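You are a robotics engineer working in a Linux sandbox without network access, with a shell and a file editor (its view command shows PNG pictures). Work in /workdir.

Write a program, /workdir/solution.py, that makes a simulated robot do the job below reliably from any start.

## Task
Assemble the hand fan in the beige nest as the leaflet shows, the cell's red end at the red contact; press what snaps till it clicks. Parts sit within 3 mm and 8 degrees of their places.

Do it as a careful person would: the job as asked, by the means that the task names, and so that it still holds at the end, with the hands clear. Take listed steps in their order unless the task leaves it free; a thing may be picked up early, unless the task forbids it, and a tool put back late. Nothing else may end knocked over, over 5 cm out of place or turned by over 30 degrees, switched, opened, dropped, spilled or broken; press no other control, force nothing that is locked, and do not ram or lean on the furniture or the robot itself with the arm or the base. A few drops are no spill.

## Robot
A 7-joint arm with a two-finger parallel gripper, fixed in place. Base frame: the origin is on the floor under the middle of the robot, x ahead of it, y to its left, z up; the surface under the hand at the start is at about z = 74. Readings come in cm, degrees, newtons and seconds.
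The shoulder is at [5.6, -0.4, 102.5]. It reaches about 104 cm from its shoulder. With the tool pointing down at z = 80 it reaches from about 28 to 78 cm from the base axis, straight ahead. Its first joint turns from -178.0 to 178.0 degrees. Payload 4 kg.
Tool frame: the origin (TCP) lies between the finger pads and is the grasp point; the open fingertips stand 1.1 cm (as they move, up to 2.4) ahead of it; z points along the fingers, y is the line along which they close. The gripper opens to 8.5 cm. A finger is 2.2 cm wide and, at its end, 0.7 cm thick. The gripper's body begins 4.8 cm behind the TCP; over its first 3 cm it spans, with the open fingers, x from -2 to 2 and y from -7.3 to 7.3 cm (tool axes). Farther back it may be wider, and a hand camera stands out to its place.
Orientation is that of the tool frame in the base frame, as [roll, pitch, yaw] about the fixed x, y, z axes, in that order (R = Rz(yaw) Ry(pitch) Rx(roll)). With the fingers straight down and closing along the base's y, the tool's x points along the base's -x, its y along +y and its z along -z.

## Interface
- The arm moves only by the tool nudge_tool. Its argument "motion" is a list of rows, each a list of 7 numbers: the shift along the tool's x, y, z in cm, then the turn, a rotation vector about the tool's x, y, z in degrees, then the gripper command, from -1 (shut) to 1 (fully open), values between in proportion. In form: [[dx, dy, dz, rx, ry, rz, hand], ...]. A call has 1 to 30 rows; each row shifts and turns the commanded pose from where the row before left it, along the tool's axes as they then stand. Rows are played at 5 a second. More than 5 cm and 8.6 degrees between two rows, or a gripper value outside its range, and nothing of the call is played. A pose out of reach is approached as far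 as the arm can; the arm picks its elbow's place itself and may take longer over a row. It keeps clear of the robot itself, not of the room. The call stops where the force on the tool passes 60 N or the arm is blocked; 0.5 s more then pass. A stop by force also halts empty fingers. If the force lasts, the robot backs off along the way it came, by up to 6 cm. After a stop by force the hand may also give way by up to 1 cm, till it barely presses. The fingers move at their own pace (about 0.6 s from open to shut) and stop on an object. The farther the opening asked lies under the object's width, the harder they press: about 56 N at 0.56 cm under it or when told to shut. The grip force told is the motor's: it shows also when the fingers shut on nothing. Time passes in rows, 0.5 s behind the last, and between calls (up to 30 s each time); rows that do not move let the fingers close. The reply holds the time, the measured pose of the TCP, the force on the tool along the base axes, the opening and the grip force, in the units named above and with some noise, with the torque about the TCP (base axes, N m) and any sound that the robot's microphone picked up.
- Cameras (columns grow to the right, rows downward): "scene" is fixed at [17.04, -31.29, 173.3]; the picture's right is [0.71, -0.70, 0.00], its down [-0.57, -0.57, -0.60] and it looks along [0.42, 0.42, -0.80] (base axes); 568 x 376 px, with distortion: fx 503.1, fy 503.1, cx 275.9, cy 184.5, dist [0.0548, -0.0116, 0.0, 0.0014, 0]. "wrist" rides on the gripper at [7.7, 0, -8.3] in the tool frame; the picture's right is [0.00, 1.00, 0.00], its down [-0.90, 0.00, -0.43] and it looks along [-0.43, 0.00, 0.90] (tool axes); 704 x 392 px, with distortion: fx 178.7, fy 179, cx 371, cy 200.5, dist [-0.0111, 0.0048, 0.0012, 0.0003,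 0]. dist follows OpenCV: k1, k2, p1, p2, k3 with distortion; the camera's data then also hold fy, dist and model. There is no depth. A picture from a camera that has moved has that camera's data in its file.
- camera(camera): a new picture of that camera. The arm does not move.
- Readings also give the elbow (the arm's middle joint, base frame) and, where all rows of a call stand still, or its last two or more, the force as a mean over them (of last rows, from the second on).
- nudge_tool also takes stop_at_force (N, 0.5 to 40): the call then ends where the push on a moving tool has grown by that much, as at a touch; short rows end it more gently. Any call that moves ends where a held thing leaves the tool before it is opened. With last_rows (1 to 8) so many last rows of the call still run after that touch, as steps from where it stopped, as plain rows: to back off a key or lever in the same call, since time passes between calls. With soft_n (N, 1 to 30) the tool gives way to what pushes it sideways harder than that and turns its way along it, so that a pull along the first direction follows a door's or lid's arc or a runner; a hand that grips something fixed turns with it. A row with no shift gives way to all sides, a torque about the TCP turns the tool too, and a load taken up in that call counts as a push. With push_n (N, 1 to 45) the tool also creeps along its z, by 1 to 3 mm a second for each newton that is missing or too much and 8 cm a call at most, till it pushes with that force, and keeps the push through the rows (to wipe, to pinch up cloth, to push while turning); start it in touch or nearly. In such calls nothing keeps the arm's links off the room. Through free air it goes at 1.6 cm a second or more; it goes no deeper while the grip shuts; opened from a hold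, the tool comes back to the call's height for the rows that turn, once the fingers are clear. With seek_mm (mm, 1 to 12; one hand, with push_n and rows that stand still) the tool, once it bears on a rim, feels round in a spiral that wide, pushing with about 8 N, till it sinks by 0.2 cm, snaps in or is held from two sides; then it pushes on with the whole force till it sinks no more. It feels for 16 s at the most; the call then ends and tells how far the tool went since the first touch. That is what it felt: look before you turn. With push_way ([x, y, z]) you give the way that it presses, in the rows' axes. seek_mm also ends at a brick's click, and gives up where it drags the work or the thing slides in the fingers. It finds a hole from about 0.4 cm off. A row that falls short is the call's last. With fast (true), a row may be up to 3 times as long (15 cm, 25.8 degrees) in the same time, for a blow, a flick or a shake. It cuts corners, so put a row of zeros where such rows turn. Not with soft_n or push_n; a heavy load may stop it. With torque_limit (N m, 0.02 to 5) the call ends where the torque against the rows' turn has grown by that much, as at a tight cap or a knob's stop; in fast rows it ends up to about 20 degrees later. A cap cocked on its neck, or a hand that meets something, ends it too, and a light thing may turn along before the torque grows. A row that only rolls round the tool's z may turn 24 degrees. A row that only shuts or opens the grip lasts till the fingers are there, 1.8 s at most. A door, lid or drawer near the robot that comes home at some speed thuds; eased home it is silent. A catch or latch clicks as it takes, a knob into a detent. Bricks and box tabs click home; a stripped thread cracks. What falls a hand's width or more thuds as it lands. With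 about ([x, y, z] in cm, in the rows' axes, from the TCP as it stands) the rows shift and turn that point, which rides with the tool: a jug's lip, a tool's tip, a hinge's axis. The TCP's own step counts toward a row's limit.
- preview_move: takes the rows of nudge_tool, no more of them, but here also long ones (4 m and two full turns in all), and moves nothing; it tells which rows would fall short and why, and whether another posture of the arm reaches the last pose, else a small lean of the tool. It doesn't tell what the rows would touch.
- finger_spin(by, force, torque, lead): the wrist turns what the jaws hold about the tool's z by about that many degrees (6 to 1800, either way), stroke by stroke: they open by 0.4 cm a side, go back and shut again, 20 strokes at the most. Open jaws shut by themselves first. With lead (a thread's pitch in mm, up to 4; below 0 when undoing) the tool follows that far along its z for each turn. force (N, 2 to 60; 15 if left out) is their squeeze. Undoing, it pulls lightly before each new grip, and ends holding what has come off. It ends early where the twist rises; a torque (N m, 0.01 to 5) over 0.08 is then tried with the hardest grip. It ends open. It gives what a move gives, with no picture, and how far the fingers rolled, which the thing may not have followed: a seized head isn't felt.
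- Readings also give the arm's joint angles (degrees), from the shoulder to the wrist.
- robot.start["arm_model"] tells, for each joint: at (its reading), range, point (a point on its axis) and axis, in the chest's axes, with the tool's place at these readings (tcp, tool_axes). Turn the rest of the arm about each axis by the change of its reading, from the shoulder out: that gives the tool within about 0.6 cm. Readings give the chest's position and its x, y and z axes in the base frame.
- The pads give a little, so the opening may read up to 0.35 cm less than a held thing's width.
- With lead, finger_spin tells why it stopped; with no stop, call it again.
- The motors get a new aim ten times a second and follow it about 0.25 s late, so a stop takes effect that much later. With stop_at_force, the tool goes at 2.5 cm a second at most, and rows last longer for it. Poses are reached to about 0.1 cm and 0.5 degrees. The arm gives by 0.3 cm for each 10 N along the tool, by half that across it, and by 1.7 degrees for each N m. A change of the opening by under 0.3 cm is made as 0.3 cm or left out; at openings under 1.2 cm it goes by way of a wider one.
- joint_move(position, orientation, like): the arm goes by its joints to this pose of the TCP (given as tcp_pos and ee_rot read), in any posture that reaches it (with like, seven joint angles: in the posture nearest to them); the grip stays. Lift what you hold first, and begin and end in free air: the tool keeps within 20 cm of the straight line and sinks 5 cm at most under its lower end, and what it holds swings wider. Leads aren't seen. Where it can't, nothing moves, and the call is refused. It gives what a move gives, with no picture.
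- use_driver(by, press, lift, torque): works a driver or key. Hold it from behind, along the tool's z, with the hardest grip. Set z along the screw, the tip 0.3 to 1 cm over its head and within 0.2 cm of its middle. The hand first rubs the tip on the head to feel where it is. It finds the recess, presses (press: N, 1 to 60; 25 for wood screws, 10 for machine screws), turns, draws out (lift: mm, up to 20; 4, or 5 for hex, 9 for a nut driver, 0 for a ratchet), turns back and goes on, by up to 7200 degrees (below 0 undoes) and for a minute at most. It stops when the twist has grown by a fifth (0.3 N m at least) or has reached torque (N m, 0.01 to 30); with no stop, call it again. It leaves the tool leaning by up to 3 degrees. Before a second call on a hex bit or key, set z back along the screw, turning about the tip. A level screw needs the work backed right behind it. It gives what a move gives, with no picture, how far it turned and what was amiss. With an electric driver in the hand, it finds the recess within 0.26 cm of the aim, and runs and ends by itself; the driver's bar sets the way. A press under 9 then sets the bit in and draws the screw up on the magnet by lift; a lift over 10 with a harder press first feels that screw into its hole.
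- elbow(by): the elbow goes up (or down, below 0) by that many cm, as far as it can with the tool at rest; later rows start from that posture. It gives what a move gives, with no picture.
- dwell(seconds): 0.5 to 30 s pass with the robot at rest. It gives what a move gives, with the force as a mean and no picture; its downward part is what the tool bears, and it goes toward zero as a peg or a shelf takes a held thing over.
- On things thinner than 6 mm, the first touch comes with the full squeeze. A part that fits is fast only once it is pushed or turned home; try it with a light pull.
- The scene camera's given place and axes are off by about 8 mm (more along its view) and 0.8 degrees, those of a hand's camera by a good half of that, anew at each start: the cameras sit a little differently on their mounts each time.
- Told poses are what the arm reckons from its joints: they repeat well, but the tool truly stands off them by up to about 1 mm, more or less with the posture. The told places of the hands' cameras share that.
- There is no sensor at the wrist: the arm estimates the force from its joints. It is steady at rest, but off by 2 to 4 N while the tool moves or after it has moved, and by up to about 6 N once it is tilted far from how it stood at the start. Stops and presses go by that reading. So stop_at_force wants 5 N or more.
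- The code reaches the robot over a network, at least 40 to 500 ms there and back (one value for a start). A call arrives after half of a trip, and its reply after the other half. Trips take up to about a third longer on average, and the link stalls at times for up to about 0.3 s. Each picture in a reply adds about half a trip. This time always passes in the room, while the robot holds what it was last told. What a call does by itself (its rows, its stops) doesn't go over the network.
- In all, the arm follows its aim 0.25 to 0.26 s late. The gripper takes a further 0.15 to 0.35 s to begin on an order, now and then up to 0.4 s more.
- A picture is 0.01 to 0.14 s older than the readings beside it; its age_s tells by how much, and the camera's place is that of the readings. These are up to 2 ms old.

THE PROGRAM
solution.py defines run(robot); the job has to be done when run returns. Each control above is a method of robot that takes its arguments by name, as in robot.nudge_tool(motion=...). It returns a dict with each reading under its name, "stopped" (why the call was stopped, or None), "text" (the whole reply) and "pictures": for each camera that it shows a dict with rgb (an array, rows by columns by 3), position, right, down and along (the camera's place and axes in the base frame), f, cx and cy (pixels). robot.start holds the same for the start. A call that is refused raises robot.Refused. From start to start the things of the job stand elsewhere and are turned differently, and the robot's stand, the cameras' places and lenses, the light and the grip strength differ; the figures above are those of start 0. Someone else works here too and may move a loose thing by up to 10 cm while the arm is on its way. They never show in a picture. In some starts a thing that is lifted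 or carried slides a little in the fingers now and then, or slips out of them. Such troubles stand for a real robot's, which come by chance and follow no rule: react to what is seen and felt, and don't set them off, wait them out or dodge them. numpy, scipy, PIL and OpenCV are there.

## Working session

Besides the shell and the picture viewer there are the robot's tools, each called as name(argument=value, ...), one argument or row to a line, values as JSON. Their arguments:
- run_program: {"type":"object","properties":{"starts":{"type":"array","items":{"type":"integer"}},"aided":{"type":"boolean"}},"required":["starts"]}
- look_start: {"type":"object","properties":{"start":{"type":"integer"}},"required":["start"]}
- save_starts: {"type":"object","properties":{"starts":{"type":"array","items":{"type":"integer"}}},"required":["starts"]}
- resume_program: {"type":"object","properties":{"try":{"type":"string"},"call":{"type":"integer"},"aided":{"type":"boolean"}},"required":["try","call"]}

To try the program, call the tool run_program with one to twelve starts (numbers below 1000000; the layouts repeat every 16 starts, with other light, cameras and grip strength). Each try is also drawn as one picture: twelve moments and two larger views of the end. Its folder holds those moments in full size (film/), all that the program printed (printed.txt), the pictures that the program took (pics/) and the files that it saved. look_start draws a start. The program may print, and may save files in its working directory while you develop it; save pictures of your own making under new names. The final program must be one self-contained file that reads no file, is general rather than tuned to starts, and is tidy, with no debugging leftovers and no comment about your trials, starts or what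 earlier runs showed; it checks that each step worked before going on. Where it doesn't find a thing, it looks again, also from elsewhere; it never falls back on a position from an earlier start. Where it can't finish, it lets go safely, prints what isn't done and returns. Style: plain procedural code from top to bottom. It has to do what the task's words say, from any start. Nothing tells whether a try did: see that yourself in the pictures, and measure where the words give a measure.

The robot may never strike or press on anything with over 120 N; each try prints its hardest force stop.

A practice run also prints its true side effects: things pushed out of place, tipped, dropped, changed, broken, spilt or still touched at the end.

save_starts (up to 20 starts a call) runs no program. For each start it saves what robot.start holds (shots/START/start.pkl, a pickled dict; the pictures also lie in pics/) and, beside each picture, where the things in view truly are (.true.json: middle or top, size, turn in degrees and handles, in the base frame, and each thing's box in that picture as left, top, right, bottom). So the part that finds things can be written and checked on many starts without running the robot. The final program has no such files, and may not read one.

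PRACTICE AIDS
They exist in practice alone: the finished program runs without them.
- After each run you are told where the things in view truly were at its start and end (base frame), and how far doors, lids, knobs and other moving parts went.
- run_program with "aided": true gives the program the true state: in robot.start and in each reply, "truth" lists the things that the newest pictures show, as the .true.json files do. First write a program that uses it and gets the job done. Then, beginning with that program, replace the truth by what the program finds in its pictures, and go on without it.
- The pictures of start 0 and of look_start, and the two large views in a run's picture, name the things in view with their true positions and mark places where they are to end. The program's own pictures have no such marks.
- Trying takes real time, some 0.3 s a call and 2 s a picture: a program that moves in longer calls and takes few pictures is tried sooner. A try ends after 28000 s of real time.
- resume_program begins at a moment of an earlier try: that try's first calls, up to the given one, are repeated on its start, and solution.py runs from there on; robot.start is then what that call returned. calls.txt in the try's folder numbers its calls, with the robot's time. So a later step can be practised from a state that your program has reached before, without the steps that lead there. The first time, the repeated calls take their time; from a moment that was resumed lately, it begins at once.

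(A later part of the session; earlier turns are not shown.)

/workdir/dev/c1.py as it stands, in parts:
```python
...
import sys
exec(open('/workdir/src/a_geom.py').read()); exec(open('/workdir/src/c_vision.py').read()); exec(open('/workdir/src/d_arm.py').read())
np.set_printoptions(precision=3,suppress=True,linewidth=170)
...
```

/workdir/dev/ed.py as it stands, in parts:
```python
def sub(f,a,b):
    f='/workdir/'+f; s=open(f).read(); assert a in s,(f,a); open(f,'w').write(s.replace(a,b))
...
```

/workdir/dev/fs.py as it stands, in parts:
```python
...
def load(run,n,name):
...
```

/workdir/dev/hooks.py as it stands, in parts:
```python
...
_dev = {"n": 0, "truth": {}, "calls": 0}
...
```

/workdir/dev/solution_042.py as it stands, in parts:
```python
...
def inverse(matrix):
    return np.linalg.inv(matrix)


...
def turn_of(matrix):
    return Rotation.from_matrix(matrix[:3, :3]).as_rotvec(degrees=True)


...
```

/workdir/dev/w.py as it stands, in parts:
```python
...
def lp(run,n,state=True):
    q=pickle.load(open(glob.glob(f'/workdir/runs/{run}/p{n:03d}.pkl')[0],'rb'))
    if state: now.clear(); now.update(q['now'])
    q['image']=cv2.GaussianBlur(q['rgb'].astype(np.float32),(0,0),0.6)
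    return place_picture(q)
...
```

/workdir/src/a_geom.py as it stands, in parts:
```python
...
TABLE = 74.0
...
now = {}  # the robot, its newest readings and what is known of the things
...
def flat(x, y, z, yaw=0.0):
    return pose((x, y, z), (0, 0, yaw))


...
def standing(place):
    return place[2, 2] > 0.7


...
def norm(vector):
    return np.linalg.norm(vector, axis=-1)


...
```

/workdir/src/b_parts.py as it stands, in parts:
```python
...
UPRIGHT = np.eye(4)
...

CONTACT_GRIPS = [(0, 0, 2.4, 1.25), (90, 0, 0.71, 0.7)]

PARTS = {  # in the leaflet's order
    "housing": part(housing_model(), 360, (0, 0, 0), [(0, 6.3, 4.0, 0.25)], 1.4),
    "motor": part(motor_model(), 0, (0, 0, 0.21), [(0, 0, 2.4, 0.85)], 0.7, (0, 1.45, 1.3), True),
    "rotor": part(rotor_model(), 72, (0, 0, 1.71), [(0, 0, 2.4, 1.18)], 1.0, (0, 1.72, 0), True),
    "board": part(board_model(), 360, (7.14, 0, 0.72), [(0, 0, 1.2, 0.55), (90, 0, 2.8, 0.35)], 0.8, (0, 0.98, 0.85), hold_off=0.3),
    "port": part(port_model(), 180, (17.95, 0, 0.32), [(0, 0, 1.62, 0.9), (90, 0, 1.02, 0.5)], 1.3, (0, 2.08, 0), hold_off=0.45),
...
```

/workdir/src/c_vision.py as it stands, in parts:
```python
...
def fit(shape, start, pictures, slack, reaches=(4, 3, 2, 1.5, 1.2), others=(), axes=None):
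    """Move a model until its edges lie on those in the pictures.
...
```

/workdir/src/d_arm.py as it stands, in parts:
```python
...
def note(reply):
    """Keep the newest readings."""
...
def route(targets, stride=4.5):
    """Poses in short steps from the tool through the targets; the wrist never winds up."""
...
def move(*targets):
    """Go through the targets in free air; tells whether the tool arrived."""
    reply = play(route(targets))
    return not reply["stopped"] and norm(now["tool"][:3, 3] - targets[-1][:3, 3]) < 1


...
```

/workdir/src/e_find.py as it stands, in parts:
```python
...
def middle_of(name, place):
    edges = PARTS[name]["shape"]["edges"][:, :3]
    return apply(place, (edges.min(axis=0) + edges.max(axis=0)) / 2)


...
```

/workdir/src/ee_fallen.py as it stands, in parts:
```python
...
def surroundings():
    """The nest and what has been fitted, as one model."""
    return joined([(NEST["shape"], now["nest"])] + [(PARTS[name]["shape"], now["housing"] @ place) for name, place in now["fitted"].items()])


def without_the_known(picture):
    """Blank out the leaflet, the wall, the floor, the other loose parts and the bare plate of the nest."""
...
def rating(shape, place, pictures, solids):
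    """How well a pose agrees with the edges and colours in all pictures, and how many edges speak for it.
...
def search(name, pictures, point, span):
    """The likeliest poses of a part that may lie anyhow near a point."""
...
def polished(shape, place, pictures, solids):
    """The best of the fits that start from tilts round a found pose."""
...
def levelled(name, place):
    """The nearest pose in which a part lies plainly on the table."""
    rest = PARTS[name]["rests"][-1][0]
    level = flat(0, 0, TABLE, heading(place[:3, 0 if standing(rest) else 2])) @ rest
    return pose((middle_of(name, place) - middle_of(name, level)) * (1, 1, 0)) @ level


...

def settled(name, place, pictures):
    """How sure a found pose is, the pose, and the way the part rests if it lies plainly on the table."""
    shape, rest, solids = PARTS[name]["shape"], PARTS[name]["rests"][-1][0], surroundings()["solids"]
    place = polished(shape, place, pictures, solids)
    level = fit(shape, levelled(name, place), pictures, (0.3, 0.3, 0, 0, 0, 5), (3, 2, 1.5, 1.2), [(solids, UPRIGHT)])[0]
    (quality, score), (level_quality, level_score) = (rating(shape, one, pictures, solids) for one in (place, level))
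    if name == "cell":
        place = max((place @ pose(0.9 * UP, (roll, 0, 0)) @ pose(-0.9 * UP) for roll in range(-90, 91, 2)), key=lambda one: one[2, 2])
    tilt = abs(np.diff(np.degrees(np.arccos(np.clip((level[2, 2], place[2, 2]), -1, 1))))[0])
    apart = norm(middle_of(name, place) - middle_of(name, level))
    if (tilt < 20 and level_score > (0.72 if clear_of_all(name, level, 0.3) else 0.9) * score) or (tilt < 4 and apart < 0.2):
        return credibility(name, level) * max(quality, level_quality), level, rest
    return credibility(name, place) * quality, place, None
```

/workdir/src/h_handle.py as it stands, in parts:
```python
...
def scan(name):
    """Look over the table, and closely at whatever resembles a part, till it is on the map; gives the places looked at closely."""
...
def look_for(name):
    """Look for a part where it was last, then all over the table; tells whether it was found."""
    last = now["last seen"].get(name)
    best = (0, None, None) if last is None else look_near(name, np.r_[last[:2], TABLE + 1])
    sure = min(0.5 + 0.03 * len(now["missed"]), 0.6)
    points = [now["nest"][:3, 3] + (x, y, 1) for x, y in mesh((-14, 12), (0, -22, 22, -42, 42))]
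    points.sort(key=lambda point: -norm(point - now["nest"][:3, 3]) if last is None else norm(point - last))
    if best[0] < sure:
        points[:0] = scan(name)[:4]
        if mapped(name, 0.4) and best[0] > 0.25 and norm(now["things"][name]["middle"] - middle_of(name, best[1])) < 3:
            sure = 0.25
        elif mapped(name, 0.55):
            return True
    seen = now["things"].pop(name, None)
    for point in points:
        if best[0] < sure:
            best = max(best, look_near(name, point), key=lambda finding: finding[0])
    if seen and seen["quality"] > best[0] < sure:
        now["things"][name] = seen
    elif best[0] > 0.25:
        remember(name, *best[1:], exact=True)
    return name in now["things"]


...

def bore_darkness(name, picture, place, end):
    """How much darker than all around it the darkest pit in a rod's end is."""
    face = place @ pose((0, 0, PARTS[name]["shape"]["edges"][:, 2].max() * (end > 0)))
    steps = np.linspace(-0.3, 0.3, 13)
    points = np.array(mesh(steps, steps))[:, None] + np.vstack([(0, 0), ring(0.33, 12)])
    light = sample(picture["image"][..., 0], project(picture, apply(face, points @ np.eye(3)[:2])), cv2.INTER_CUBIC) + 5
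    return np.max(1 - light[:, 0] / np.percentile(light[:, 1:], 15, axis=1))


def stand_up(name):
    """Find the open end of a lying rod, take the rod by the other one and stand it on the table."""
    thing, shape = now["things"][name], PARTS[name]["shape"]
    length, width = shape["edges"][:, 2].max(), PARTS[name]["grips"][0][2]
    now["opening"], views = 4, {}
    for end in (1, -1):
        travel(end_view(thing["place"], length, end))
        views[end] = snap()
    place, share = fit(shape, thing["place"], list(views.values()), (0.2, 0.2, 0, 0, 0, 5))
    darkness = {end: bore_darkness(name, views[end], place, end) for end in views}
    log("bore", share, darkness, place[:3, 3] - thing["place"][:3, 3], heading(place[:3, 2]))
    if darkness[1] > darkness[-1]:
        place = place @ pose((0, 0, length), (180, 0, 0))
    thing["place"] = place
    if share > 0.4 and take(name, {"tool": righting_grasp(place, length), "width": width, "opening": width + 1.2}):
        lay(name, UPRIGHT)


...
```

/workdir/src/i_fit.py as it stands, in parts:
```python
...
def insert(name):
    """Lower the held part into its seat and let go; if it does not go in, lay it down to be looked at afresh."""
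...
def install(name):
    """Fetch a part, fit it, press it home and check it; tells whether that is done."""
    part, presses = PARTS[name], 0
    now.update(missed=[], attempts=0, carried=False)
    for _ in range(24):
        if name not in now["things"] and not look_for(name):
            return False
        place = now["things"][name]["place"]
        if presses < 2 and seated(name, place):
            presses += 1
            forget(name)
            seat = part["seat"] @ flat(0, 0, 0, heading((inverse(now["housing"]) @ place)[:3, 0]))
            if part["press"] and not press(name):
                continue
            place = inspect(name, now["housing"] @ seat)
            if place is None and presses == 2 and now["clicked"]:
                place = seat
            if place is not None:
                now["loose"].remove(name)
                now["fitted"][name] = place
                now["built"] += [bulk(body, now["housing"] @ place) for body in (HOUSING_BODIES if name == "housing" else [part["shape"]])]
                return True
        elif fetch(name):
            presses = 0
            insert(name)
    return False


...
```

```bash
cd /workdir && python3 dev/ev.py 034 035 037 040 041 042 043; cat > dev/sl.py <<'E'
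"""where did slipped parts end"""
import sys,glob,re,pickle,numpy as np
TN = {"housing": "fan housing", "board": "circuit board", "cell": "battery cell", "port": "charging port", "motor": "fan motor", "rotor": "small rotor", "grille": "front grille", "cap": "centre cap", "cover": "long cover", "knob": "speed knob", "key": "power key", "red contact": "red contact", "black contact": "black contact"}
out=[]
for b in sys.argv[1:]:
  for d in [x[:-8] for x in sorted(glob.glob(f'/workdir/runs/{b}_*/log.txt'))]:
    part=None
    for l in open(d+'/log.txt'):
        t=l.split('] ',1)[1].strip()
        if t.startswith('====='): part=t[6:]
        if 'held thing left' in t:
            c,p=map(int,re.match(r'\[c(\d+) p(\d+)',l).groups())
            try: q=pickle.load(open(f'{d}/p{p+3:03d}.pkl','rb')); q0=pickle.load(open(f'{d}/p{p:03d}.pkl','rb'))
            except: continue
            last=q['now']['last seen'].get(part); tr=q['truth'].get(TN[part])
            if last is None: continue
            fresh=tr['call']>c
            h=q0['now']['held']; rest0=q0['truth'][TN[part]]['tilt']
            out.append((part,d.split('/')[-1],p,round(float(last[2]-74),1),round(float(np.linalg.norm(np.array(tr['centre'][:2])-last[:2])),1) if fresh else None,rest0,tr['tilt'] if fresh else None,tr['centre'] if fresh else None))
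for o in sorted(out,key=lambda o:o[0]): print(*o)
E
python3 dev/sl.py 034 035 037 040 041 042 043
```

```text
83 | runs | runs | inserts | nudged | press | press low | press high | slips | empty grip | rescue | drag | scan | FAILED
housing            83     86      9      0      0      0     10      1      5      0      0      0
motor              83     85      9     81      0      0     13     16     28      7     36      2
rotor              81     80      2     81      0      0      6      3      1      0      2      0
board              81     81      4     81      0      0      3      4      0      0      0      0
port               81    103     21     82      2      0      2      1      7      0     27      1
black contact      80     80      0     80      0      0      1      0      1      0      0      0
red contact        80     80      0     80      0      0      3      0      4      0      0      0
cell               80     80      3     78      0      0      9      1     15      3     61      2
cover              78    124     49     78      0      0      4      0      1      0     12      0
key                78     82      8     77      0      0     10     10     18     11     12      1
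knob               77     79      7     77      0      0      3      3      6      0      0      0
grille             77     80      3     77      0      0      5      1      3      0      0      0
cap                77     81      3     78      0      1      0      0      1      0      0      0
black contact 037_start95 42 6.3 1.6 0 90 [59.7, -15.2, 74.3]
board 035_start85 73 6.7 4.7 0 0 [60.3, -23.5, 74.9]
board 035_start85 80 6.7 0.3 0 0 [67.2, 8.8, 74.9]
board 040_start201 41 6.7 1.8 0 0 [65.3, -16.9, 74.9]
cell 035_start84 49 5.1 1.2 1 23 [63.2, -1.2, 74.9]
cell 035_start84 56 5.6 22.0 23 146 [75.1, 6.0, 74.9]
cell 035_start85 111 5.4 4.0 2 23 [62.7, 5.0, 76.1]
cell 037_start84 53 5.8 2.9 0 20 [60.2, -28.8, 74.9]
cell 040_start220 60 5.7 2.0 2 8 [64.6, -14.7, 74.9]
cell 040_start235 53 6.1 72.4 0 16 [89.8, 75.3, 0.9]
cell 042_start104 53 5.8 0.9 0 69 [72.2, -15.6, 74.9]
cell 042_start113 63 5.0 5.3 0 31 [57.2, -37.6, 74.9]
cell 042_start120 56 5.8 11.0 0 104 [82.5, -9.3, 74.9]
cover 035_start90 62 6.2 5.4 0 0 [48.6, -13.7, 76.0]
cover 037_start85 81 6.5 2.1 0 0 [50.9, -9.7, 74.8]
cover 037_start85 88 6.5 1.9 0 0 [50.6, -8.7, 74.8]
cover 042_start112 57 4.6 6.0 0 0 [78.2, -22.4, 74.8]
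grille 034_start74 113 5.8 6.7 0 0 [83.3, 15.5, 75.0]
grille 034_start79 110 7.9 3.0 0 0 [59.4, 23.1, 75.0]
grille 034_start82 78 5.6 6.1 0 0 [76.7, 36.6, 75.0]
grille 037_start90 145 5.6 2.6 0 7 [64.6, 15.3, 75.6]
grille 040_start98 91 5.7 5.3 0 0 [67.6, 37.2, 75.0]
housing 034_start73 16 2.5 0.8 3 0 [53.8, 10.9, 76.7]
housing 035_start85 18 3.9 8.2 0 0 [45.5, 45.6, 75.5]
housing 035_start85 28 3.9 8.4 0 16 [50.1, 34.1, 76.5]
housing 035_start87 15 3.8 5.8 0 5 [49.9, -3.9, 77.5]
housing 040_start220 19 3.9 4.3 0 0 [42.3, 28.8, 75.5]
housing 041_start111 19 3.8 7.8 0 0 [42.1, 27.3, 75.5]
housing 042_start113 25 3.9 5.2 0 0 [43.2, 15.7, 75.5]
housing 043_start124 19 3.9 4.6 0 0 [40.5, 31.1, 75.5]
housing 043_start124 27 2.5 0.5 3 0 [53.8, 10.8, 76.7]
housing 043_start125 19 3.5 0.7 0 0 [58.8, -4.1, 76.7]
key 034_start74 82 4.7 8.4 90 90 [69.8, -12.1, 74.6]
key 034_start79 76 6.9 2.3 0 0 [60.4, -17.7, 74.8]
key 037_start90 107 7.2 4.7 0 180 [47.2, -17.3, 76.0]
key 037_start90 114 6.3 4.8 176 90 [38.7, -15.5, 74.6]
key 041_start236 75 0.6 2.0 90 90 [62.7, 11.8, 74.6]
key 041_start236 83 0.6 0.8 90 90 [63.5, 11.7, 74.6]
key 042_start112 79 6.8 7.6 0 90 [48.5, 3.0, 74.6]
key 042_start113 86 6.1 0.8 0 0 [62.6, -5.6, 74.8]
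key 042_start128 75 5.9 6.1 90 90 [59.0, -2.5, 74.6]
key 043_start123 69 6.2 1.7 0 0 [67.8, 13.3, 74.8]
knob 037_start95 91 7.4 4.1 0 0 [59.2, -15.0, 75.0]
knob 042_start112 103 4.9 11.5 90 180 [78.7, -6.2, 75.0]
knob 042_start113 113 7.5 4.1 0 0 [44.4, -19.3, 75.0]
motor 034_start74 19 6.6 11.5 0 0 [54.4, -35.5, 75.2]
motor 035_start88 19 6.6 4.2 0 87 [46.8, 0.8, 75.2]
motor 035_start88 210 6.6 3.1 1 0 [50.8, 1.8, 75.2]
motor 035_start88 217 4.0 3.4 0 90 [64.1, 16.2, 76.6]
motor 037_start90 29 3.8 0.1 0 0 [53.7, -2.1, 76.7]
motor 040_start201 23 6.5 5.6 1 0 [54.7, 49.4, 75.2]
motor 040_start98 23 6.6 1.5 1 0 [66.7, 5.6, 75.2]
motor 041_start103 23 6.7 3.5 0 0 [53.2, 0.9, 76.6]
motor 041_start104 23 6.6 2.1 0 90 [50.2, 4.4, 75.2]
motor 041_start106 33 6.6 2.7 0 0 [61.8, -22.4, 75.2]
motor 041_start106 40 3.9 1.0 0 0 [62.0, -1.5, 75.2]
motor 041_start109 23 6.6 1.0 0 0 [67.0, -2.6, 75.2]
motor 043_start129 26 4.9 14.4 1 87 [61.9, -10.2, 75.2]
port 037_start88 38 5.1 1.1 0 0 [72.2, -8.2, 75.0]
port 041_start108 79 5.0 4.5 58 90 [53.7, -10.0, 74.8]
red contact 041_start106 70 7.3 8.6 0 90 [63.9, -17.6, 74.3]
red contact 041_start106 89 7.4 6.0 0 90 [42.3, -10.6, 74.3]
red contact 042_start117 49 7.4 7.7 0 90 [75.3, -5.5, 74.3]
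rotor 034_start80 26 6.1 1.4 0 11 [48.5, 24.0, 75.3]
rotor 034_start80 33 4.8 0.3 11 0 [45.5, 24.7, 74.8]
rotor 035_start87 36 6.0 0.1 0 0 [53.9, -2.0, 77.9]
rotor 037_start85 30 6.7 4.0 0 0 [49.3, 31.3, 74.8]
rotor 037_start85 37 6.6 3.5 0 0 [50.9, 29.2, 74.8]
rotor 041_start103 41 6.7 3.7 0 0 [67.7, 15.8, 74.8]
```

```bash
cd /workdir && sed -n '/^def sightings/,/^def calibrate/p' src/e_find.py; sed -n '/^def update/,$p' src/e_find.py | head -70; python3 - <<'E'
import glob,collections
for d in sorted(glob.glob('/workdir/runs/0[234]*/log.txt')):
    part=None;prev=False;c=collections.Counter();failed=set()
    for l in open(d):
        t=l.split('] ',1)[-1].strip()
        if t.startswith('====='): part=t[6:]
        if t.startswith('FAILED'): failed.add(part)
        s=t.startswith('look for')
        if s and not prev: c[part]+=1
        if not t.startswith('!! unw'): prev=s
    if c and d.split('/')[-2]>'034': print(d.split('/')[-2],dict(c),failed)
E
```

```text
def sightings(part, picture, middle, span):
    return [sighting(part["shape"], rest, period, frame, picture)
            for rest, period in part["rests"] for frame in guesses(part["shape"], rest, period, picture, middle, span)]


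def bulk(shape, place, margin=0.0):
    """The upright convex body that holds a thing, as rows of planes."""
    points = apply(place, shape["edges"][:, :3])
    normals = np.array([direction(heading(place[:3, 0]) + angle) for angle in range(0, 360, 15)] + [UP])
    return np.c_[normals, (points @ normals.T).max(axis=0) + margin]


def distance(planes, points):
    """About how far points lie outside a convex body; below 0 inside it."""
    return (points @ planes[:, :3].T - planes[:, 3]).max(axis=-1)


def middle_of(name, place):
    edges = PARTS[name]["shape"]["edges"][:, :3]
    return apply(place, (edges.min(axis=0) + edges.max(axis=0)) / 2)


def well_seen(picture, points):
    eye = picture["pose"][:3, 3]
    return (in_view(picture, points) & ~hidden(now["screens"], eye, points) & (unit(eye - points)[:, 2] > 0.7)).mean() > 0.85


def update(picture, span=40):
    """Bring the map of the loose parts up to date with a picture."""
    candidates = []
    for name in now["loose"]:
        if now["held"] and name == now["held"]["name"]:
            continue
        old, part = now["things"].get(name), PARTS[name]
        found = sightings(part, picture, picture["pose"][:2, 3], span)
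        candidates += [(seen["quality"], name, {**seen, "fresh": True}) for seen in found if seen["quality"] > 0.25]
        if old:
            points = apply(old["place"], part["shape"]["edges"][::5, :3])
            if well_seen(picture, points):
                old["quality"] *= 0.7
            candidates.append((0.8 * old["quality"], name, {**old, "fresh": False, "exact": False}))
            if in_view(picture, points).mean() > 0.4:
                turns = part["period"] or not standing(old["rest"])
                again = sighting(part["shape"], old["rest"], turns, old["place"] @ inverse(old["rest"]), picture)
                if again["quality"] > 0.3:
                    again["quality"] = max(again["quality"], 0.81 * old["quality"])
                    candidates.append((again["quality"], name, {**again, "fresh": True}))
    now["things"] = things = {}
    for _, name, seen in sorted(candidates, key=lambda candidate: -candidate[0]):
        seen["bulk"], seen["middle"] = bulk(PARTS[name]["shape"], seen["place"]), middle_of(name, seen["place"])
        clash = any(distance(one["bulk"][:-1], other["middle"]) < -0.1
                    for thing in things.values() for one, other in ((thing, seen), (seen, thing)))
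        if name not in things and not clash:
            things[name] = seen


def find_screw(picture, point, span):
    """Where the picture shows the dark socket of a screw near a point, if it does."""
    steps = np.arange(-span - 0.8, span + 0.8, 1 / 30)
    places = point + np.dstack(np.meshgrid(steps, steps, 0.0))
    if unit(picture["pose"][:3, 3] - point)[2] < 0.6 or not in_view(picture, places[12:-12:10, 12:-12:10]).all():
        return None
    patch = sample(picture["image"][..., 0], project(picture, places), cv2.INTER_CUBIC)
    darkness = cv2.GaussianBlur(patch, (0, 0), 9) - cv2.GaussianBlur(patch, (0, 0), 3.6)
    inner = darkness[24:-24, 24:-24]
    row, column = np.add(np.unravel_index(inner.argmax(), inner.shape), 24)
    if darkness[row, column] < 8:
        return None
    peak = [np.clip((a - c) / (2 * (a + c - 2 * b) - 1e-6), -1, 1) / 30
            for a, b, c in (darkness[row, column - 1:column + 2], darkness[row - 1:row + 2, column])]
    return project(picture, places[row, column] + (*peak, 0))


def calibrate(pictures):
def update(picture, span=40):
    """Bring the map of the loose parts up to date with a picture."""
    candidates = []
    for name in now["loose"]:
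        if now["held"] and name == now["held"]["name"]:
            continue
        old, part = now["things"].get(name), PARTS[name]
        found = sightings(part, picture, picture["pose"][:2, 3], span)
        candidates += [(seen["quality"], name, {**seen, "fresh": True}) for seen in found if seen["quality"] > 0.25]
        if old:
            points = apply(old["place"], part["shape"]["edges"][::5, :3])
            if well_seen(picture, points):
                old["quality"] *= 0.7
            candidates.append((0.8 * old["quality"], name, {**old, "fresh": False, "exact": False}))
            if in_view(picture, points).mean() > 0.4:
                turns = part["period"] or not standing(old["rest"])
                again = sighting(part["shape"], old["rest"], turns, old["place"] @ inverse(old["rest"]), picture)
                if again["quality"] > 0.3:
                    again["quality"] = max(again["quality"], 0.81 * old["quality"])
                    candidates.append((again["quality"], name, {**again, "fresh": True}))
    now["things"] = things = {}
    for _, name, seen in sorted(candidates, key=lambda candidate: -candidate[0]):
        seen["bulk"], seen["middle"] = bulk(PARTS[name]["shape"], seen["place"]), middle_of(name, seen["place"])
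        clash = any(distance(one["bulk"][:-1], other["middle"]) < -0.1
                    for thing in things.values() for one, other in ((thing, seen), (seen, thing)))
        if name not in things and not clash:
            things[name] = seen


def find_screw(picture, point, span):
    """Where the picture shows the dark socket of a screw near a point, if it does."""
    steps = np.arange(-span - 0.8, span + 0.8, 1 / 30)
    places = point + np.dstack(np.meshgrid(steps, steps, 0.0))
    if unit(picture["pose"][:3, 3] - point)[2] < 0.6 or not in_view(picture, places[12:-12:10, 12:-12:10]).all():
        return None
    patch = sample(picture["image"][..., 0], project(picture, places), cv2.INTER_CUBIC)
    darkness = cv2.GaussianBlur(patch, (0, 0), 9) - cv2.GaussianBlur(patch, (0, 0), 3.6)
    inner = darkness[24:-24, 24:-24]
    row, column = np.add(np.unravel_index(inner.argmax(), inner.shape), 24)
    if darkness[row, column] < 8:
        return None
    peak = [np.clip((a - c) / (2 * (a + c - 2 * b) - 1e-6), -1, 1) / 30
            for a, b, c in (darkness[row, column - 1:column + 2], darkness[row - 1:row + 2, column])]
    return project(picture, places[row, column] + (*peak, 0))


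def calibrate(pictures):
    """Work out how the camera truly sits on the hand, from the nest's screws. Tells whether they agree."""
    readings = np.array([picture["reading"] for picture in pictures])
    told = np.array([picture["told"] for picture in pictures])
    matrix = np.vstack([np.c_[reading[:3, :3], np.eye(3)[:, :2]] for reading in readings])
    offsets = np.linalg.lstsq(matrix, (told - readings)[:, :3, 3].ravel(), rcond=None)[0]
    now["mount"] = pose(offsets[:3], Rotation.from_matrix((inverse(readings) @ told)[:, :3, :3]).mean().as_rotvec(degrees=True))
    now["bias"] = np.r_[offsets[3:], 0]
    views = [{**picture, "pose": picture["told"]} for picture in pictures]
    places = [fit(NEST_PLATE, now["nest"], [view], (2, 2, 1, 0, 0, 5), (18, 12, 8, 5, 3, 2))[0] for view in views]
    middle = np.median([(*place[:2, 3], heading((inverse(now["nest"]) @ place)[:3, 0])) for place in places], axis=0)
    now["nest"] = flat(*middle[:2], TABLE, heading(now["nest"][:3, 0]) + middle[2])
    values = np.r_[np.zeros(6), now["nest"][:2, 3], heading(now["nest"][:3, 0])]

    def misses(values):
        screws, correction = apply(flat(*values[6:8], TABLE, values[8]), SCREWS), pose(values[:3], values[3:6])
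        return np.concatenate([project({**views[k], "pose": views[k]["told"] @ correction}, screws[n]) - pixel for k, n, pixel in found])

    for span in (0.7, 0.5, 0.3):
        found = [(k, n, find_screw(view, screw, span)) for k, view in enumerate(views) for n, screw in enumerate(apply(places[k], SCREWS))]
        found = [entry for entry in found if entry[2] is not None]
        if len(found) < 20:
            return False
        values = least_squares(misses, values, loss="cauchy", f_scale=2 if span > 0.6 else 0.3).x
034_start74 {'rotor': 1} set()
035_start84 {'cell': 1} {'cell'}
035_start85 {'cell': 4} set()
035_start86 {'port': 1} set()
035_start88 {'motor': 2} {'motor'}
035_start90 {'cover': 1} set()
040_start235 {'cell': 1} {'cell'}
040_start236 {'port': 2} {'port'}
041_start104 {'motor': 1} {'motor'}
043_start124 {'key': 1} set()
043_start127 {'port': 1} set()
```

```bash
cd /workdir && cat > dev/t_up.py <<'E'
from w import *
import re
def log(*a): pass
cases=[]
for d in sorted(glob.glob('/workdir/runs/0[1234]*/log.txt')):
    for l in open(d):
        m=re.match(r'\[c\d+ p(\d+)\] look near (key|knob) .*TRUE d ([\d.]+) tilt (\d+)$',l.strip())
        if m and float(m[3])<1 : cases.append((d.split('/')[-2],int(m[1]),m[2],int(m[4])))
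for run,n,name,tilt in cases:
    P=[without_the_known(lp(run,k)) for k in (n-2,n-1,n)]
    t=P[-1]['truth'][{'key':'power key','knob':'speed knob'}[name]]
    shape,solids=PARTS[name]['shape'],surroundings()['solids']
    now.setdefault('carried',True)
    place=polished(shape,search(name,P,np.array(t['centre']),3)[0],P,solids)
    up=fit(shape,flat(*middle_of(name,place)[:2],TABLE,0),P,(0.3,0.3,0,0,0,0),(3,2,1.5,1.2),[(solids,UPRIGHT)])[0]
    print(run,n,name,tilt,t['centre'],'z22 %.2f'%place[2,2],np.round(rating(shape,place,P,solids),2),np.round(rating(shape,up,P,solids),2),np.round([bore_darkness(name,p,up,1) for p in P],2),(up[:2,3]-t['centre'][:2]).round(2))
E
cd dev && timeout 560 python3 t_up.py
```

```text
Traceback (most recent call last):
  File "/workdir/dev/t_up.py", line 10, in <module>
    P=[without_the_known(lp(run,k)) for k in (n-2,n-1,n)]
       ~~~~~~~~~~~~~~~~~^^^^^^^^^^^
  File "/workdir/src/ee_fallen.py", line 18, in without_the_known
    picture["clear"].flat[hidden(now["screens"], eye, points) | (distance(now["table"], points) > -0.5)] = 0
                                                                          ~~~^^^^^^^^^
KeyError: 'table'
```

```bash
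cd /workdir/dev && sed -i "s#runs/0\[1234\]\*#runs/0[234]*#; s#^    P=\[without#    lp(run,n)\n    if 'table' not in now: continue\n    P=[without#" t_up.py && timeout 570 python3 t_up.py
```

```text
020_start32 67 key 90 [55.5, 1.0, 74.6] z22 0.04 [0.75 3.44] [0.34 1.26] [-0.09 -0.1   0.17] [-0.06  0.13]
020_start32 81 key 0 [52.5, -3.4, 74.8] z22 -1.00 [0.96 4.7 ] [0.9 4.4] [-0.   -0.02 -0.01] [0.04 0.11]
020_start32 89 key 90 [52.1, -6.6, 74.6] z22 0.03 [0.83 3.96] [0.34 1.27] [-0.09 -0.04 -0.06] [ 0.1  -0.12]
020_start32 100 key 0 [52.4, -3.4, 74.8] z22 -1.00 [0.98 4.84] [0.93 4.6 ] [-0.01 -0.02 -0.01] [0.07 0.1 ]
020_start32 108 key 90 [52.1, -6.6, 74.6] z22 0.02 [0.85 4.06] [0.35 1.27] [-0.05 -0.05 -0.06] [ 0.1  -0.04]
020_start32 119 key 0 [52.4, -3.4, 74.8] z22 -1.00 [0.96 4.72] [0.89 4.31] [-0.   -0.02 -0.  ] [0.07 0.03]
020_start32 127 key 90 [52.0, -6.7, 74.6] z22 0.03 [0.85 4.03] [0.39 1.48] [-0.04 -0.02 -0.06] [ 0.12 -0.05]
021_start48 92 key 90 [60.9, 1.1, 74.6] z22 -0.06 [0.71 3.29] [0.4  1.52] [-0.12 -0.14  0.  ] [-0.11  0.18]
021_start48 99 key 90 [60.9, 1.1, 74.6] z22 -0.04 [0.74 3.4 ] [0.44 1.76] [ 0.03 -0.15 -0.13] [-0.13  0.12]
021_start48 107 key 90 [60.3, 0.2, 74.6] z22 -0.05 [0.8  3.71] [0.42 1.71] [-0.17 -0.13 -0.12] [0.15 0.05]
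022_start33 75 key 0 [53.7, -5.2, 77.7] z22 -0.99 [0.67 2.04] [0 0] [ 0.47 -0.   -0.04] [-0.07 -0.2 ]
022_start33 83 key 3 [65.1, 4.7, 78.3] z22 -0.99 [0.4  1.75] [0.06 0.19] [-0.06  0.59  0.04] [-0.2  -0.04]
022_start33 101 key 3 [65.1, 4.7, 78.3] z22 -0.99 [0.43 1.96] [0.05 0.17] [-0.05  0.61  0.11] [-0.21  0.04]
022_start33 107 key 3 [65.1, 4.7, 78.3] z22 -0.99 [0.45 2.07] [0.07 0.24] [-0.06  0.63  0.09] [-0.39  0.01]
022_start33 138 key 16 [64.8, 4.9, 78.3] z22 -0.97 [0.46 2.02] [0.05 0.19] [-0.03  0.49  0.03] [-0.29 -0.08]
022_start33 156 key 16 [64.8, 4.9, 78.3] z22 -0.97 [0.45 1.95] [0.05 0.17] [-0.03  0.52  0.07] [-0.29 -0.11]
022_start33 162 key 16 [64.8, 4.9, 78.3] z22 -0.97 [0.45 1.95] [0.07 0.27] [-0.02  0.49  0.07] [-0.29  0.01]
022_start33 193 key 17 [67.2, 5.7, 78.1] z22 -0.96 [0.44 1.88] [0.07 0.26] [0.25 0.44 0.07] [-0.45 -0.25]
022_start51 86 key 0 [47.0, -11.8, 74.8] z22 -1.00 [0.85 4.04] [0.8  3.79] [-0.02 -0.02 -0.03] [-0.08 -0.13]
022_start51 94 key 90 [47.0, -15.1, 74.6] z22 0.02 [0.82 3.94] [0.31 1.11] [-0.12  0.03  0.04] [0.02 0.09]
023_start55 194 key 0 [42.6, -18.8, 74.8] z22 -1.00 [0.87 4.16] [0.76 3.57] [-0.04 -0.01 -0.02] [0.02 0.08]
023_start55 202 key 90 [41.8, -19.3, 74.6] z22 -0.03 [0.79 3.81] [0.34 1.29] [-0.16 -0.09 -0.09] [-0.05 -0.08]
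023_start56 609 knob 90 [73.5, -0.3, 74.7] z22 -0.00 [0.84 4.05] [0.37 1.44] [0.05 0.03 0.04] [ 0.14 -0.08]
023_start56 625 knob 90 [62.3, 5.2, 75.9] z22 -0.02 [0.57 1.78] [0. 0.] [0.   0.01 0.06] [-0.15 -0.1 ]
023_start56 631 knob 90 [61.5, 6.5, 75.9] z22 -0.17 [0.56 1.82] [0. 0.] [-0.01  0.02  0.11] [0.05 0.11]
023_start56 637 knob 90 [61.5, 6.5, 75.9] z22 -0.12 [0.64 2.2 ] [0. 0.] [-0.05  0.03  0.07] [0.19 0.08]
023_start56 643 knob 90 [61.5, 6.5, 75.9] z22 -0.15 [0.58 1.89] [0. 0.] [-0.04  0.03  0.02] [0.22 0.27]
023_start56 649 knob 90 [61.5, 6.5, 75.9] z22 0.06 [0.6 2. ] [0. 0.] [-0.04  0.01  0.04] [0.11 0.18]
023_start56 655 knob 90 [60.8, 6.7, 75.9] z22 0.06 [0.66 2.42] [0. 0.] [-0.01  0.02  0.06] [0.12 0.08]
023_start56 663 knob 90 [49.0, 6.2, 74.7] z22 0.26 [0.77 3.59] [0.39 1.5 ] [0.07 0.05 0.04] [ 0.14 -0.02]
023_start56 671 knob 90 [49.2, 6.3, 74.7] z22 -0.01 [0.76 3.52] [0.51 2.13] [0.04 0.07 0.01] [0.04 0.03]
023_start56 679 knob 90 [49.1, 6.0, 74.7] z22 0.19 [0.73 3.28] [0.5  2.07] [0.01 0.09 0.05] [ 0.13 -0.08]
023_start56 687 knob 90 [49.1, 6.8, 74.7] z22 -0.28 [0.75 3.43] [0.45 1.81] [0.03 0.04 0.02] [0.05 0.05]
023_start56 695 knob 90 [48.8, 6.5, 74.7] z22 -0.16 [0.79 3.66] [0.43 1.71] [0.06 0.05 0.04] [ 0.08 -0.01]
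023_start57 177 key 90 [46.6, -13.6, 74.6] z22 -0.05 [0.7  3.27] [0.35 1.3 ] [ 0.03 -0.03 -0.11] [ 0.01 -0.04]
023_start57 185 key 90 [46.6, -15.0, 74.6] z22 0.16 [0.66 2.98] [0.42 1.65] [-0.11  0.02 -0.11] [ 0.22 -0.07]
023_start57 192 key 90 [46.9, -15.1, 74.6] z22 0.07 [0.64 2.84] [0.38 1.44] [-0.11 -0.01 -0.12] [ 0.21 -0.1 ]
023_start57 199 key 0 [50.5, -11.1, 74.8] z22 -1.00 [0.71 3.2 ] [0.57 2.43] [-0.01 -0.02 -0.03] [ 0.17 -0.1 ]
023_start57 207 key 90 [46.8, -15.1, 74.6] z22 0.04 [0.63 2.8 ] [0.37 1.4 ] [-0.11  0.03 -0.1 ] [ 0.2  -0.02]
023_start57 215 key 90 [47.0, -14.9, 74.6] z22 -0.01 [0.58 2.52] [0.39 1.49] [-0.12 -0.05 -0.08] [ 0.17 -0.07]
023_start57 223 key 90 [46.5, -15.5, 74.6] z22 0.18 [0.65 2.88] [0.39 1.52] [-0.08 -0.05 -0.11] [ 0.21 -0.1 ]
023_start57 231 key 90 [47.0, -14.9, 74.6] z22 -0.07 [0.65 2.89] [0.36 1.36] [-0.13 -0.14 -0.1 ] [ 0.24 -0.11]
023_start57 238 key 0 [43.8, -15.9, 74.8] z22 -1.00 [0.7  3.14] [0.56 2.43] [-0.01 -0.01 -0.  ] [ 0.16 -0.05]
023_start57 246 key 90 [42.8, -16.7, 74.6] z22 -0.03 [0.65 2.92] [0.4  1.53] [-0.1   0.   -0.05] [ 0.25 -0.04]
023_start57 254 key 90 [43.1, -16.6, 74.6] z22 0.14 [0.64 2.86] [0.37 1.4 ] [-0.12 -0.   -0.06] [ 0.22 -0.04]
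023_start57 262 key 90 [42.4, -16.8, 74.6] z22 0.01 [0.64 2.9 ] [0.34 1.27] [-0.11 -0.12 -0.09] [ 0.23 -0.13]
023_start58 194 key 90 [72.3, -6.0, 74.6] z22 -0.06 [0.81 3.86] [0.34 1.25] [-0.02 -0.1  -0.12] [0.2  0.01]
023_start58 221 knob 0 [61.3, -16.9, 75.0] z22 1.00 [0.79 3.74] [0.72 3.31] [-0.07 -0.   -0.01] [ 0.01 -0.06]
023_start58 229 knob 90 [67.0, -8.6, 74.7] z22 0.01 [0.87 4.12] [0.39 1.5 ] [ 0.03 -0.01 -0.01] [-0.02 -0.04]
024_start33 185 key 90 [55.2, -22.6, 74.6] z22 0.03 [0.59 2.53] [0.25 0.84] [-0.12 -0.11 -0.1 ] [-0.11 -0.2 ]
024_start33 212 knob 0 [44.5, -18.0, 75.0] z22 1.00 [0.66 2.93] [0.63 2.78] [-0.02 -0.   -0.03] [-0.28 -0.04]
024_start54 151 key 0 [45.3, 2.6, 74.8] z22 -1.00 [0.87 4.15] [0.81 3.84] [-0.   -0.04 -0.02] [ 0.07 -0.13]
024_start54 178 knob 0 [44.1, -2.9, 75.0] z22 1.00 [0.81 3.9 ] [0.79 3.76] [-0.01 -0.01 -0.02] [ 0.01 -0.04]
024_start60 181 key 0 [65.1, 4.4, 74.8] z22 -1.00 [0.93 4.49] [0.94 4.58] [-0.02 -0.04 -0.03] [-0.06  0.03]
024_start60 208 knob 0 [44.7, 3.0, 75.0] z22 1.00 [0.8  3.79] [0.78 3.71] [-0.01 -0.01  0.  ] [-0.13  0.01]
026_start70 271 key 180 [40.0, -1.1, 74.8] z22 -1.00 [0.73 3.33] [0.53 2.33] [0.41 0.51 0.35] [-0.11 -0.16]
026_start70 322 knob 0 [44.0, -5.5, 75.0] z22 1.00 [0.71 3.27] [0.68 3.06] [ 0.    0.01 -0.01] [ 0.1  -0.14]
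026_start71 163 knob 0 [49.1, -10.3, 76.2] z22 1.00 [0.58 2.06] [0. 0.] [-0.08  0.01 -0.03] [ 0.02 -0.04]
034_start74 88 key 90 [69.8, -12.1, 74.6] z22 -0.03 [0.85 4.11] [0.35 1.33] [-0.13 -0.08 -0.1 ] [ 0.06 -0.13]
034_start79 82 key 0 [60.4, -17.7, 74.8] z22 1.00 [0.89 4.26] [0.87 4.16] [-0.01 -0.02 -0.02] [ 0.08 -0.1 ]
037_start90 98 key 90 [43.5, -9.0, 74.6] z22 0.08 [0.87 4.15] [0.44 1.78] [-0.09 -0.08 -0.13] [0.03 0.05]
037_start90 113 key 180 [47.2, -17.3, 76.0] z22 -1.00 [0.74 2.8 ] [0. 0.] [0.67 0.04 0.07] [-0.17  0.01]
037_start90 120 key 90 [38.7, -15.5, 74.6] z22 0.04 [0.83 3.91] [0.31 1.1 ] [-0.13 -0.09 -0.09] [-0.13  0.11]
037_start95 97 knob 0 [59.2, -15.0, 75.0] z22 1.00 [0.79 3.73] [0.74 3.45] [-0.   -0.01 -0.01] [0.   0.07]
037_start96 72 key 90 [55.6, 1.2, 74.6] z22 0.02 [0.84 3.97] [0.29 1.  ] [ 0.02 -0.12  0.14] [-0.14 -0.1 ]
037_start96 81 key 90 [55.8, 0.7, 74.6] z22 0.04 [0.85 4.05] [0.42 1.65] [-0.02 -0.1  -0.1 ] [0.07 0.08]
037_start96 88 key 90 [55.8, 0.0, 74.6] z22 0.09 [0.87 4.16] [0.44 1.79] [ 0.02 -0.12 -0.09] [0.15 0.  ]
040_start237 88 knob 0 [45.6, -8.4, 75.0] z22 1.00 [0.79 3.73] [0.75 3.5 ] [0.   0.01 0.  ] [ 0.09 -0.14]
040_start237 102 knob 0 [45.5, -8.3, 75.0] z22 1.00 [0.83 3.97] [0.81 3.83] [ 0.   -0.01  0.01] [ 0.08 -0.12]
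040_start237 109 knob 0 [47.5, -0.1, 75.0] z22 1.00 [0.82 3.91] [0.8  3.81] [ 0.   -0.01  0.  ] [ 0.09 -0.1 ]
041_start112 81 key 90 [55.6, 1.1, 74.6] z22 0.01 [0.8  3.72] [0.38 1.46] [-0.09 -0.14  0.17] [-0.22  0.06]
041_start112 89 key 90 [55.8, 1.2, 74.6] z22 -0.00 [0.8  3.71] [0.36 1.35] [-0.01 -0.12 -0.  ] [ 0.01 -0.06]
041_start112 96 key 90 [56.0, 1.3, 74.6] z22 -0.04 [0.74 3.39] [0.31 1.11] [-0.22 -0.06  0.23] [-0.1   0.15]
041_start112 103 key 90 [55.8, 1.2, 74.6] z22 0.05 [0.73 3.33] [0.29 1.01] [-0.2  -0.09  0.29] [-0.08  0.23]
041_start112 110 key 90 [55.4, 0.8, 74.6] z22 0.03 [0.82 3.89] [0.44 1.77] [-0.02 -0.13 -0.13] [ 0.22 -0.1 ]
041_start112 117 key 90 [55.4, 1.4, 74.6] z22 0.10 [0.74 3.37] [0.28 0.99] [-0.15 -0.12  0.33] [0.13 0.05]
041_start112 124 key 90 [55.4, 0.8, 74.6] z22 -0.03 [0.84 4.  ] [0.44 1.78] [-0.09 -0.11 -0.13] [ 0.22 -0.03]
041_start112 131 key 90 [55.5, 1.4, 74.6] z22 -0.04 [0.85 3.91] [0.42 1.64] [-0.2  -0.07  0.29] [0.24 0.05]
041_start112 138 key 90 [55.5, 0.9, 74.6] z22 -0.03 [0.85 4.09] [0.5  2.09] [-0.15 -0.12 -0.14] [ 0.19 -0.04]
041_start112 145 key 90 [55.5, 0.3, 74.6] z22 -0.06 [0.85 4.05] [0.42 1.67] [-0.14 -0.1  -0.14] [0.22 0.01]
041_start112 152 key 90 [55.6, -0.2, 74.6] z22 -0.02 [0.86 4.09] [0.44 1.77] [-0.12 -0.1  -0.13] [ 0.13 -0.07]
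041_start236 68 key 90 [61.6, 13.7, 74.6] z22 0.01 [0.74 3.37] [0.37 1.41] [-0.2  -0.17 -0.08] [-0.08 -0.16]
041_start236 75 key 90 [61.8, 13.6, 74.6] z22 0.03 [0.73 3.37] [0.32 1.15] [-0.19 -0.03 -0.04] [-0.2  -0.12]
041_start236 83 key 90 [62.7, 11.8, 74.6] z22 0.13 [0.78 3.65] [0.38 1.42] [-0.15 -0.13 -0.11] [ 0.   -0.03]
041_start236 90 key 90 [63.5, 11.7, 74.6] z22 -0.10 [0.77 3.6 ] [0.33 1.22] [-0.14 -0.12 -0.11] [-0.03 -0.02]
042_start112 85 key 90 [48.5, 3.0, 74.6] z22 0.04 [0.88 4.19] [0.47 1.98] [-0.1  -0.09 -0.11] [ 0.12 -0.04]
042_start112 109 knob 180 [78.7, -6.2, 75.0] z22 -1.00 [0.79 3.72] [0.58 2.56] [0.69 0.6  0.7 ] [-0.04 -0.  ]
042_start113 92 key 0 [62.6, -5.6, 74.8] z22 -1.00 [0.95 4.61] [0.91 4.43] [-0.01 -0.02 -0.02] [0.01 0.05]
042_start113 119 knob 0 [44.4, -19.3, 75.0] z22 1.00 [0.85 4.13] [0.82 3.94] [ 0.01  0.01 -0.02] [-0.01  0.08]
042_start128 81 key 90 [59.0, -2.5, 74.6] z22 0.00 [0.82 3.91] [0.47 1.93] [-0.13 -0.11 -0.01] [0.17 0.1 ]
043_start123 75 key 0 [67.8, 13.3, 74.8] z22 -1.00 [0.94 4.57] [0.9  4.37] [-0.01 -0.02 -0.01] [-0.    0.05]
043_start123 84 key 90 [66.7, -8.7, 74.6] z22 0.06 [0.85 4.1 ] [0.45 1.79] [-0.12 -0.07 -0.1 ] [0.06 0.19]
043_start124 99 key 90 [61.9, 13.4, 74.6] z22 0.06 [0.81 3.89] [0.37 1.44] [-0.09 -0.04 -0.08] [ 0.06 -0.35]
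```

```bash
cd /workdir && cp -r src dev/src_044 && cat dev/ed.py && python3 - <<'E'
import sys; sys.path.insert(0,'dev')
from ed import sub
import re
h=open('src/h_handle.py').read()
a=h.index('def bore_darkness'); b=h.index('def stand_up')
bore=h[a:b]; open('src/h_handle.py','w').write(h[:a]+h[b:])
f=open('src/ee_fallen.py').read()
f=f.replace('def settled(',bore+'def settled(')
f=f.replace('''    level = fit(shape, levelled(name, place), pictures,''','''    level = levelled(name, place)
    if not standing(rest) and abs(place[2, 2]) > 0.95:
        upright = flat(*middle_of(name, place)[:2], TABLE, 0)
        if max(bore_darkness(name, picture, upright, 1) for picture in pictures) < 0.12:
            level, rest = upright, UPRIGHT
    level = fit(shape, level, pictures,''')
f=f.replace('''    tilt = abs(np.diff(np.degrees(np.arccos(np.clip((level[2, 2], place[2, 2]), -1, 1))))[0])
''','''    slopes = np.clip((level[2, 2], place[2, 2]), -1, 1)
    tilt = np.ptp(np.degrees(np.arccos(np.abs(slopes) if len(PARTS[name]["rests"]) > 1 else slopes)))
''')
open('src/ee_fallen.py','w').write(f)
E
sed -n '/^def settled/,$p' src/ee_fallen.py; grep -n "def standing" -A3 src/*.py;  grep -n "def lying" -A4 src/*.py; sed -n 1,30p src/a_geom.py
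```

```text
def sub(f,a,b):
    f='/workdir/'+f; s=open(f).read(); assert a in s,(f,a); open(f,'w').write(s.replace(a,b))
def cut(f,a,b,new):
    f='/workdir/'+f; s=open(f).read(); i=s.index(a); j=s.index(b,i) if b else len(s); open(f,'w').write(s[:i]+new+s[j:])
def settled(name, place, pictures):
    """How sure a found pose is, the pose, and the way the part rests if it lies plainly on the table."""
    shape, rest, solids = PARTS[name]["shape"], PARTS[name]["rests"][-1][0], surroundings()["solids"]
    place = polished(shape, place, pictures, solids)
    level = levelled(name, place)
    if not standing(rest) and abs(place[2, 2]) > 0.95:
        upright = flat(*middle_of(name, place)[:2], TABLE, 0)
        if max(bore_darkness(name, picture, upright, 1) for picture in pictures) < 0.12:
            level, rest = upright, UPRIGHT
    level = fit(shape, level, pictures, (0.3, 0.3, 0, 0, 0, 5), (3, 2, 1.5, 1.2), [(solids, UPRIGHT)])[0]
    (quality, score), (level_quality, level_score) = (rating(shape, one, pictures, solids) for one in (place, level))
    if name == "cell":
        place = max((place @ pose(0.9 * UP, (roll, 0, 0)) @ pose(-0.9 * UP) for roll in range(-90, 91, 2)), key=lambda one: one[2, 2])
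    slopes = np.clip((level[2, 2], place[2, 2]), -1, 1)
    tilt = np.ptp(np.degrees(np.arccos(np.abs(slopes) if len(PARTS[name]["rests"]) > 1 else slopes)))
    apart = norm(middle_of(name, place) - middle_of(name, level))
    if (tilt < 20 and level_score > (0.72 if clear_of_all(name, level, 0.3) else 0.9) * score) or (tilt < 4 and apart < 0.2):
        return credibility(name, level) * max(quality, level_quality), level, rest
    return credibility(name, place) * quality, place, None


src/a_geom.py:55:def standing(place):
src/a_geom.py-56-    return place[2, 2] > 0.7
src/a_geom.py-57-
src/a_geom.py-58-
src/b_parts.py:152:def lying(radius, middle):
src/b_parts.py-153-    return pose((0, 0, radius), (0, 90, 0)) @ pose((0, 0, -middle))
src/b_parts.py-154-
src/b_parts.py-155-
src/b_parts.py-156-UPRIGHT = np.eye(4)
"""Assemble the hand fan in its nest, step by step as the leaflet shows.

Every part is found with the hand camera: colour gives the rough place, an edge
model of the part gives the exact pose. Lengths are in cm, angles in degrees.
"""
import cv2
import numpy as np
from scipy.optimize import least_squares
from scipy.spatial.transform import Rotation

TABLE = 74.0
SHOULDER = np.array([5.6, 0.0, 102.5])
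UP = np.array([0.0, 0.0, 1.0])

PLATE = 1.17
SCREWS = np.array([(x, y, 1.3) for x in (-12.68, 12.68) for y in (-5.59, 5.59)])
NEST_BLOCKS = [(-12.6, 0, 1.0, 1.8), (12.6, 0, 1.0, 1.8), (-6.95, -5.58, 1.8, 1.0), (-6.95, 5.58, 1.8, 1.0),
               (10.4, -2.58, 1.8, 1.0), (10.4, 2.58, 1.8, 1.0)]

# Colours against the table's: red over green, blue over green and brightness (logarithms), then their spreads.
COLOURS = {"table": (0.02, -0.01, -0.1, 0.04, 0.04, 0.25), "beige": (0.27, -0.33, 0.4, 0.06, 0.12, 0.25),
           "lilac": (0.31, 0.02, 0.3, 0.06, 0.07, 0.35), "steel": (0.24, -0.22, 0.4, 0.05, 0.05, 0.25),
           "brass": (0.35, -0.55, 0.2, 0.06, 0.15, 0.35), "white": (0.23, -0.21, 0.5, 0.04, 0.04, 0.18),
           "black": (0.18, -0.19, -0.6, 0.06, 0.07, 0.22), "board": (-0.15, -0.39, -0.35, 0.15, 0.09, 0.25),
           "slot": (0.2, -0.18, -0.3, 0.05, 0.06, 0.22), "red": (1.07, -0.25, -0.15, 0.18, 0.1, 0.3),
           "hole": (0.15, 0.03, -0.9, 0.12, 0.12, 0.3), "green": (-0.28, -0.88, 0, 0.1, 0.12, 0.3),
           "orange": (0.64, -0.63, 0.1, 0.1, 0.15, 0.33), "underside": (-0.7, -0.75, -0.5, 0.2, 0.15, 0.3),
           "paper": (0.23, -0.25, 0.3, 0.05, 0.06, 0.25), "metal": (0.2, -0.2, 0.15, 0.06, 0.06, 0.4)}

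now = {}  # the robot, its newest readings and what is known of the things
```

```bash
cd /workdir && python3 - <<'E'
import sys; sys.path.insert(0,'dev')
from ed import sub
sub('src/ee_fallen.py','''and the way the part rests if it lies plainly on the table."""
''','''and the way the part rests if it lies plainly on the table.

    A rod that stands on one end is upright if no bore shows in its top."""
''')
sub('src/d_arm.py','''    """Go through the targets in free air; tells whether the tool arrived."""
    reply = play(route(targets))
''','''    """Go through the targets in free air, gently with a part that could roll away; tells whether the tool arrived."""
    reply = play(route(targets, 1.5 if now["held"] and now["held"]["name"] in ROLLING else 4.5))
''')
sub('src/b_parts.py','''CONTACT_GRIPS = [(0, 0, 2.4, 1.25), (90, 0, 0.71, 0.7)]
''','''CONTACT_GRIPS = [(0, 0, 2.4, 1.25), (90, 0, 0.71, 0.7)]
ROLLING = ("cell", "key", "knob")
''')
sub('src/h_handle.py','''    """Look for a part where it was last, then all over the table; tells whether it was found."""''','''    """Look for a part where it was last, then, a few times at most, all over the table; tells whether it was found."""''')
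sub('src/h_handle.py','''    if best[0] < sure:
        points[:0] = scan(name)[:4]
''','''    if best[0] < sure:
        now["searches"] += 1
        if now["searches"] > 4:
            return False
        points[:0] = scan(name)[:4]
''')
sub('src/i_fit.py','attempts=0, carried=False','attempts=0, searches=0, carried=False')
E
cat > dev/drop2.py <<'E'

# ---- dev: let rolling parts go on purpose, at some point of a carry
import random as _rnd
_play = play
_dev["armed"] = 0
def play(way, rest=1, **options):
    if _dev["armed"] and now["held"] and len(way) > 8 and not options and _rnd.random() < 0.6:
        k = _rnd.randint(3, len(way) - 5); name = now["held"]["name"]; _dev["armed"] -= 1
        g = now["opening"] / 4.25 - 1; steps = [inverse(a) @ b for a, b in zip(way, way[1:])][:k + 4]
        rows = [[*map(float, s[:3, 3]), *map(float, turn_of(s)), float(g + 0.4 * (i >= k))] for i, s in enumerate(steps)]
        now["held"] = None; now["opening"] += 1.7
        for i in range(0, len(rows), 30): note(now["robot"].nudge_tool(motion=rows[i:i + 30]))
        now["last seen"][name] = now["tool"][:3, 3] + 2 * now["tool"][:3, 2]
        log("DROPPED held thing left", name); now["reply"] = {**now["reply"], "stopped": "dropped"}; return now["reply"]
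    return _play(way, rest, **options)

_install3 = install
def install(name):
    _rnd.seed(name + str(now["robot"].start["tcp_pos"]))
    _dev["armed"] = {"cell": 1, "key": 2, "knob": 2}.get(name, 0)
    return _install3(name)
E
./mk.sh dev/hooks.py dev/drop2.py
cd dev && cat > t_up2.py <<'E'
from w import *
def log(*a): pass
for run,n,name in [('042_start112',109,'knob'),('042_start113',92,'key'),('042_start113',119,'knob'),('026_start70',271,'key'),('026_start71',163,'knob'),('037_start90',113,'key'),('023_start57',199,'key'),('042_start128',81,'key'),('022_start33',75,'key')]:
    P=[without_the_known(lp(run,k)) for k in (n-2,n-1,n)]
    t=P[-1]['truth'][{'key':'power key','knob':'speed knob'}[name]]
    now.setdefault('carried',True)
    q,place,rest=settled(name,search(name,P,np.array(t['centre']),3)[0],P)
    print(run,name,t['tilt'],t['centre'],round(q,2),middle_of(name,place),None if rest is None else standing(rest))
E
python3 t_up2.py
```

```text
042_start112 knob 180 [78.7, -6.2, 75.0] 0.99 [78.665 -6.242 75.054] None
042_start113 key 0 [62.6, -5.6, 74.8] 1.19 [62.607 -5.546 74.775] True
042_start113 knob 0 [44.4, -19.3, 75.0] 1.06 [ 44.386 -19.225  74.96 ] True
026_start70 key 180 [40.0, -1.1, 74.8] 0.91 [39.995 -1.234 74.904] None
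026_start71 knob 0 [49.1, -10.3, 76.2] 0.58 [ 49.12  -10.329  76.162] None
037_start90 key 180 [47.2, -17.3, 76.0] 0.74 [ 47.038 -17.248  76.119] None
023_start57 key 0 [50.5, -11.1, 74.8] 0.89 [ 50.664 -11.203  74.775] True
042_start128 key 90 [59.0, -2.5, 74.6] 1.03 [58.978 -2.388 74.59 ] False
022_start33 key 0 [53.7, -5.2, 77.7] 0.67 [53.634 -5.4   77.695] None
```

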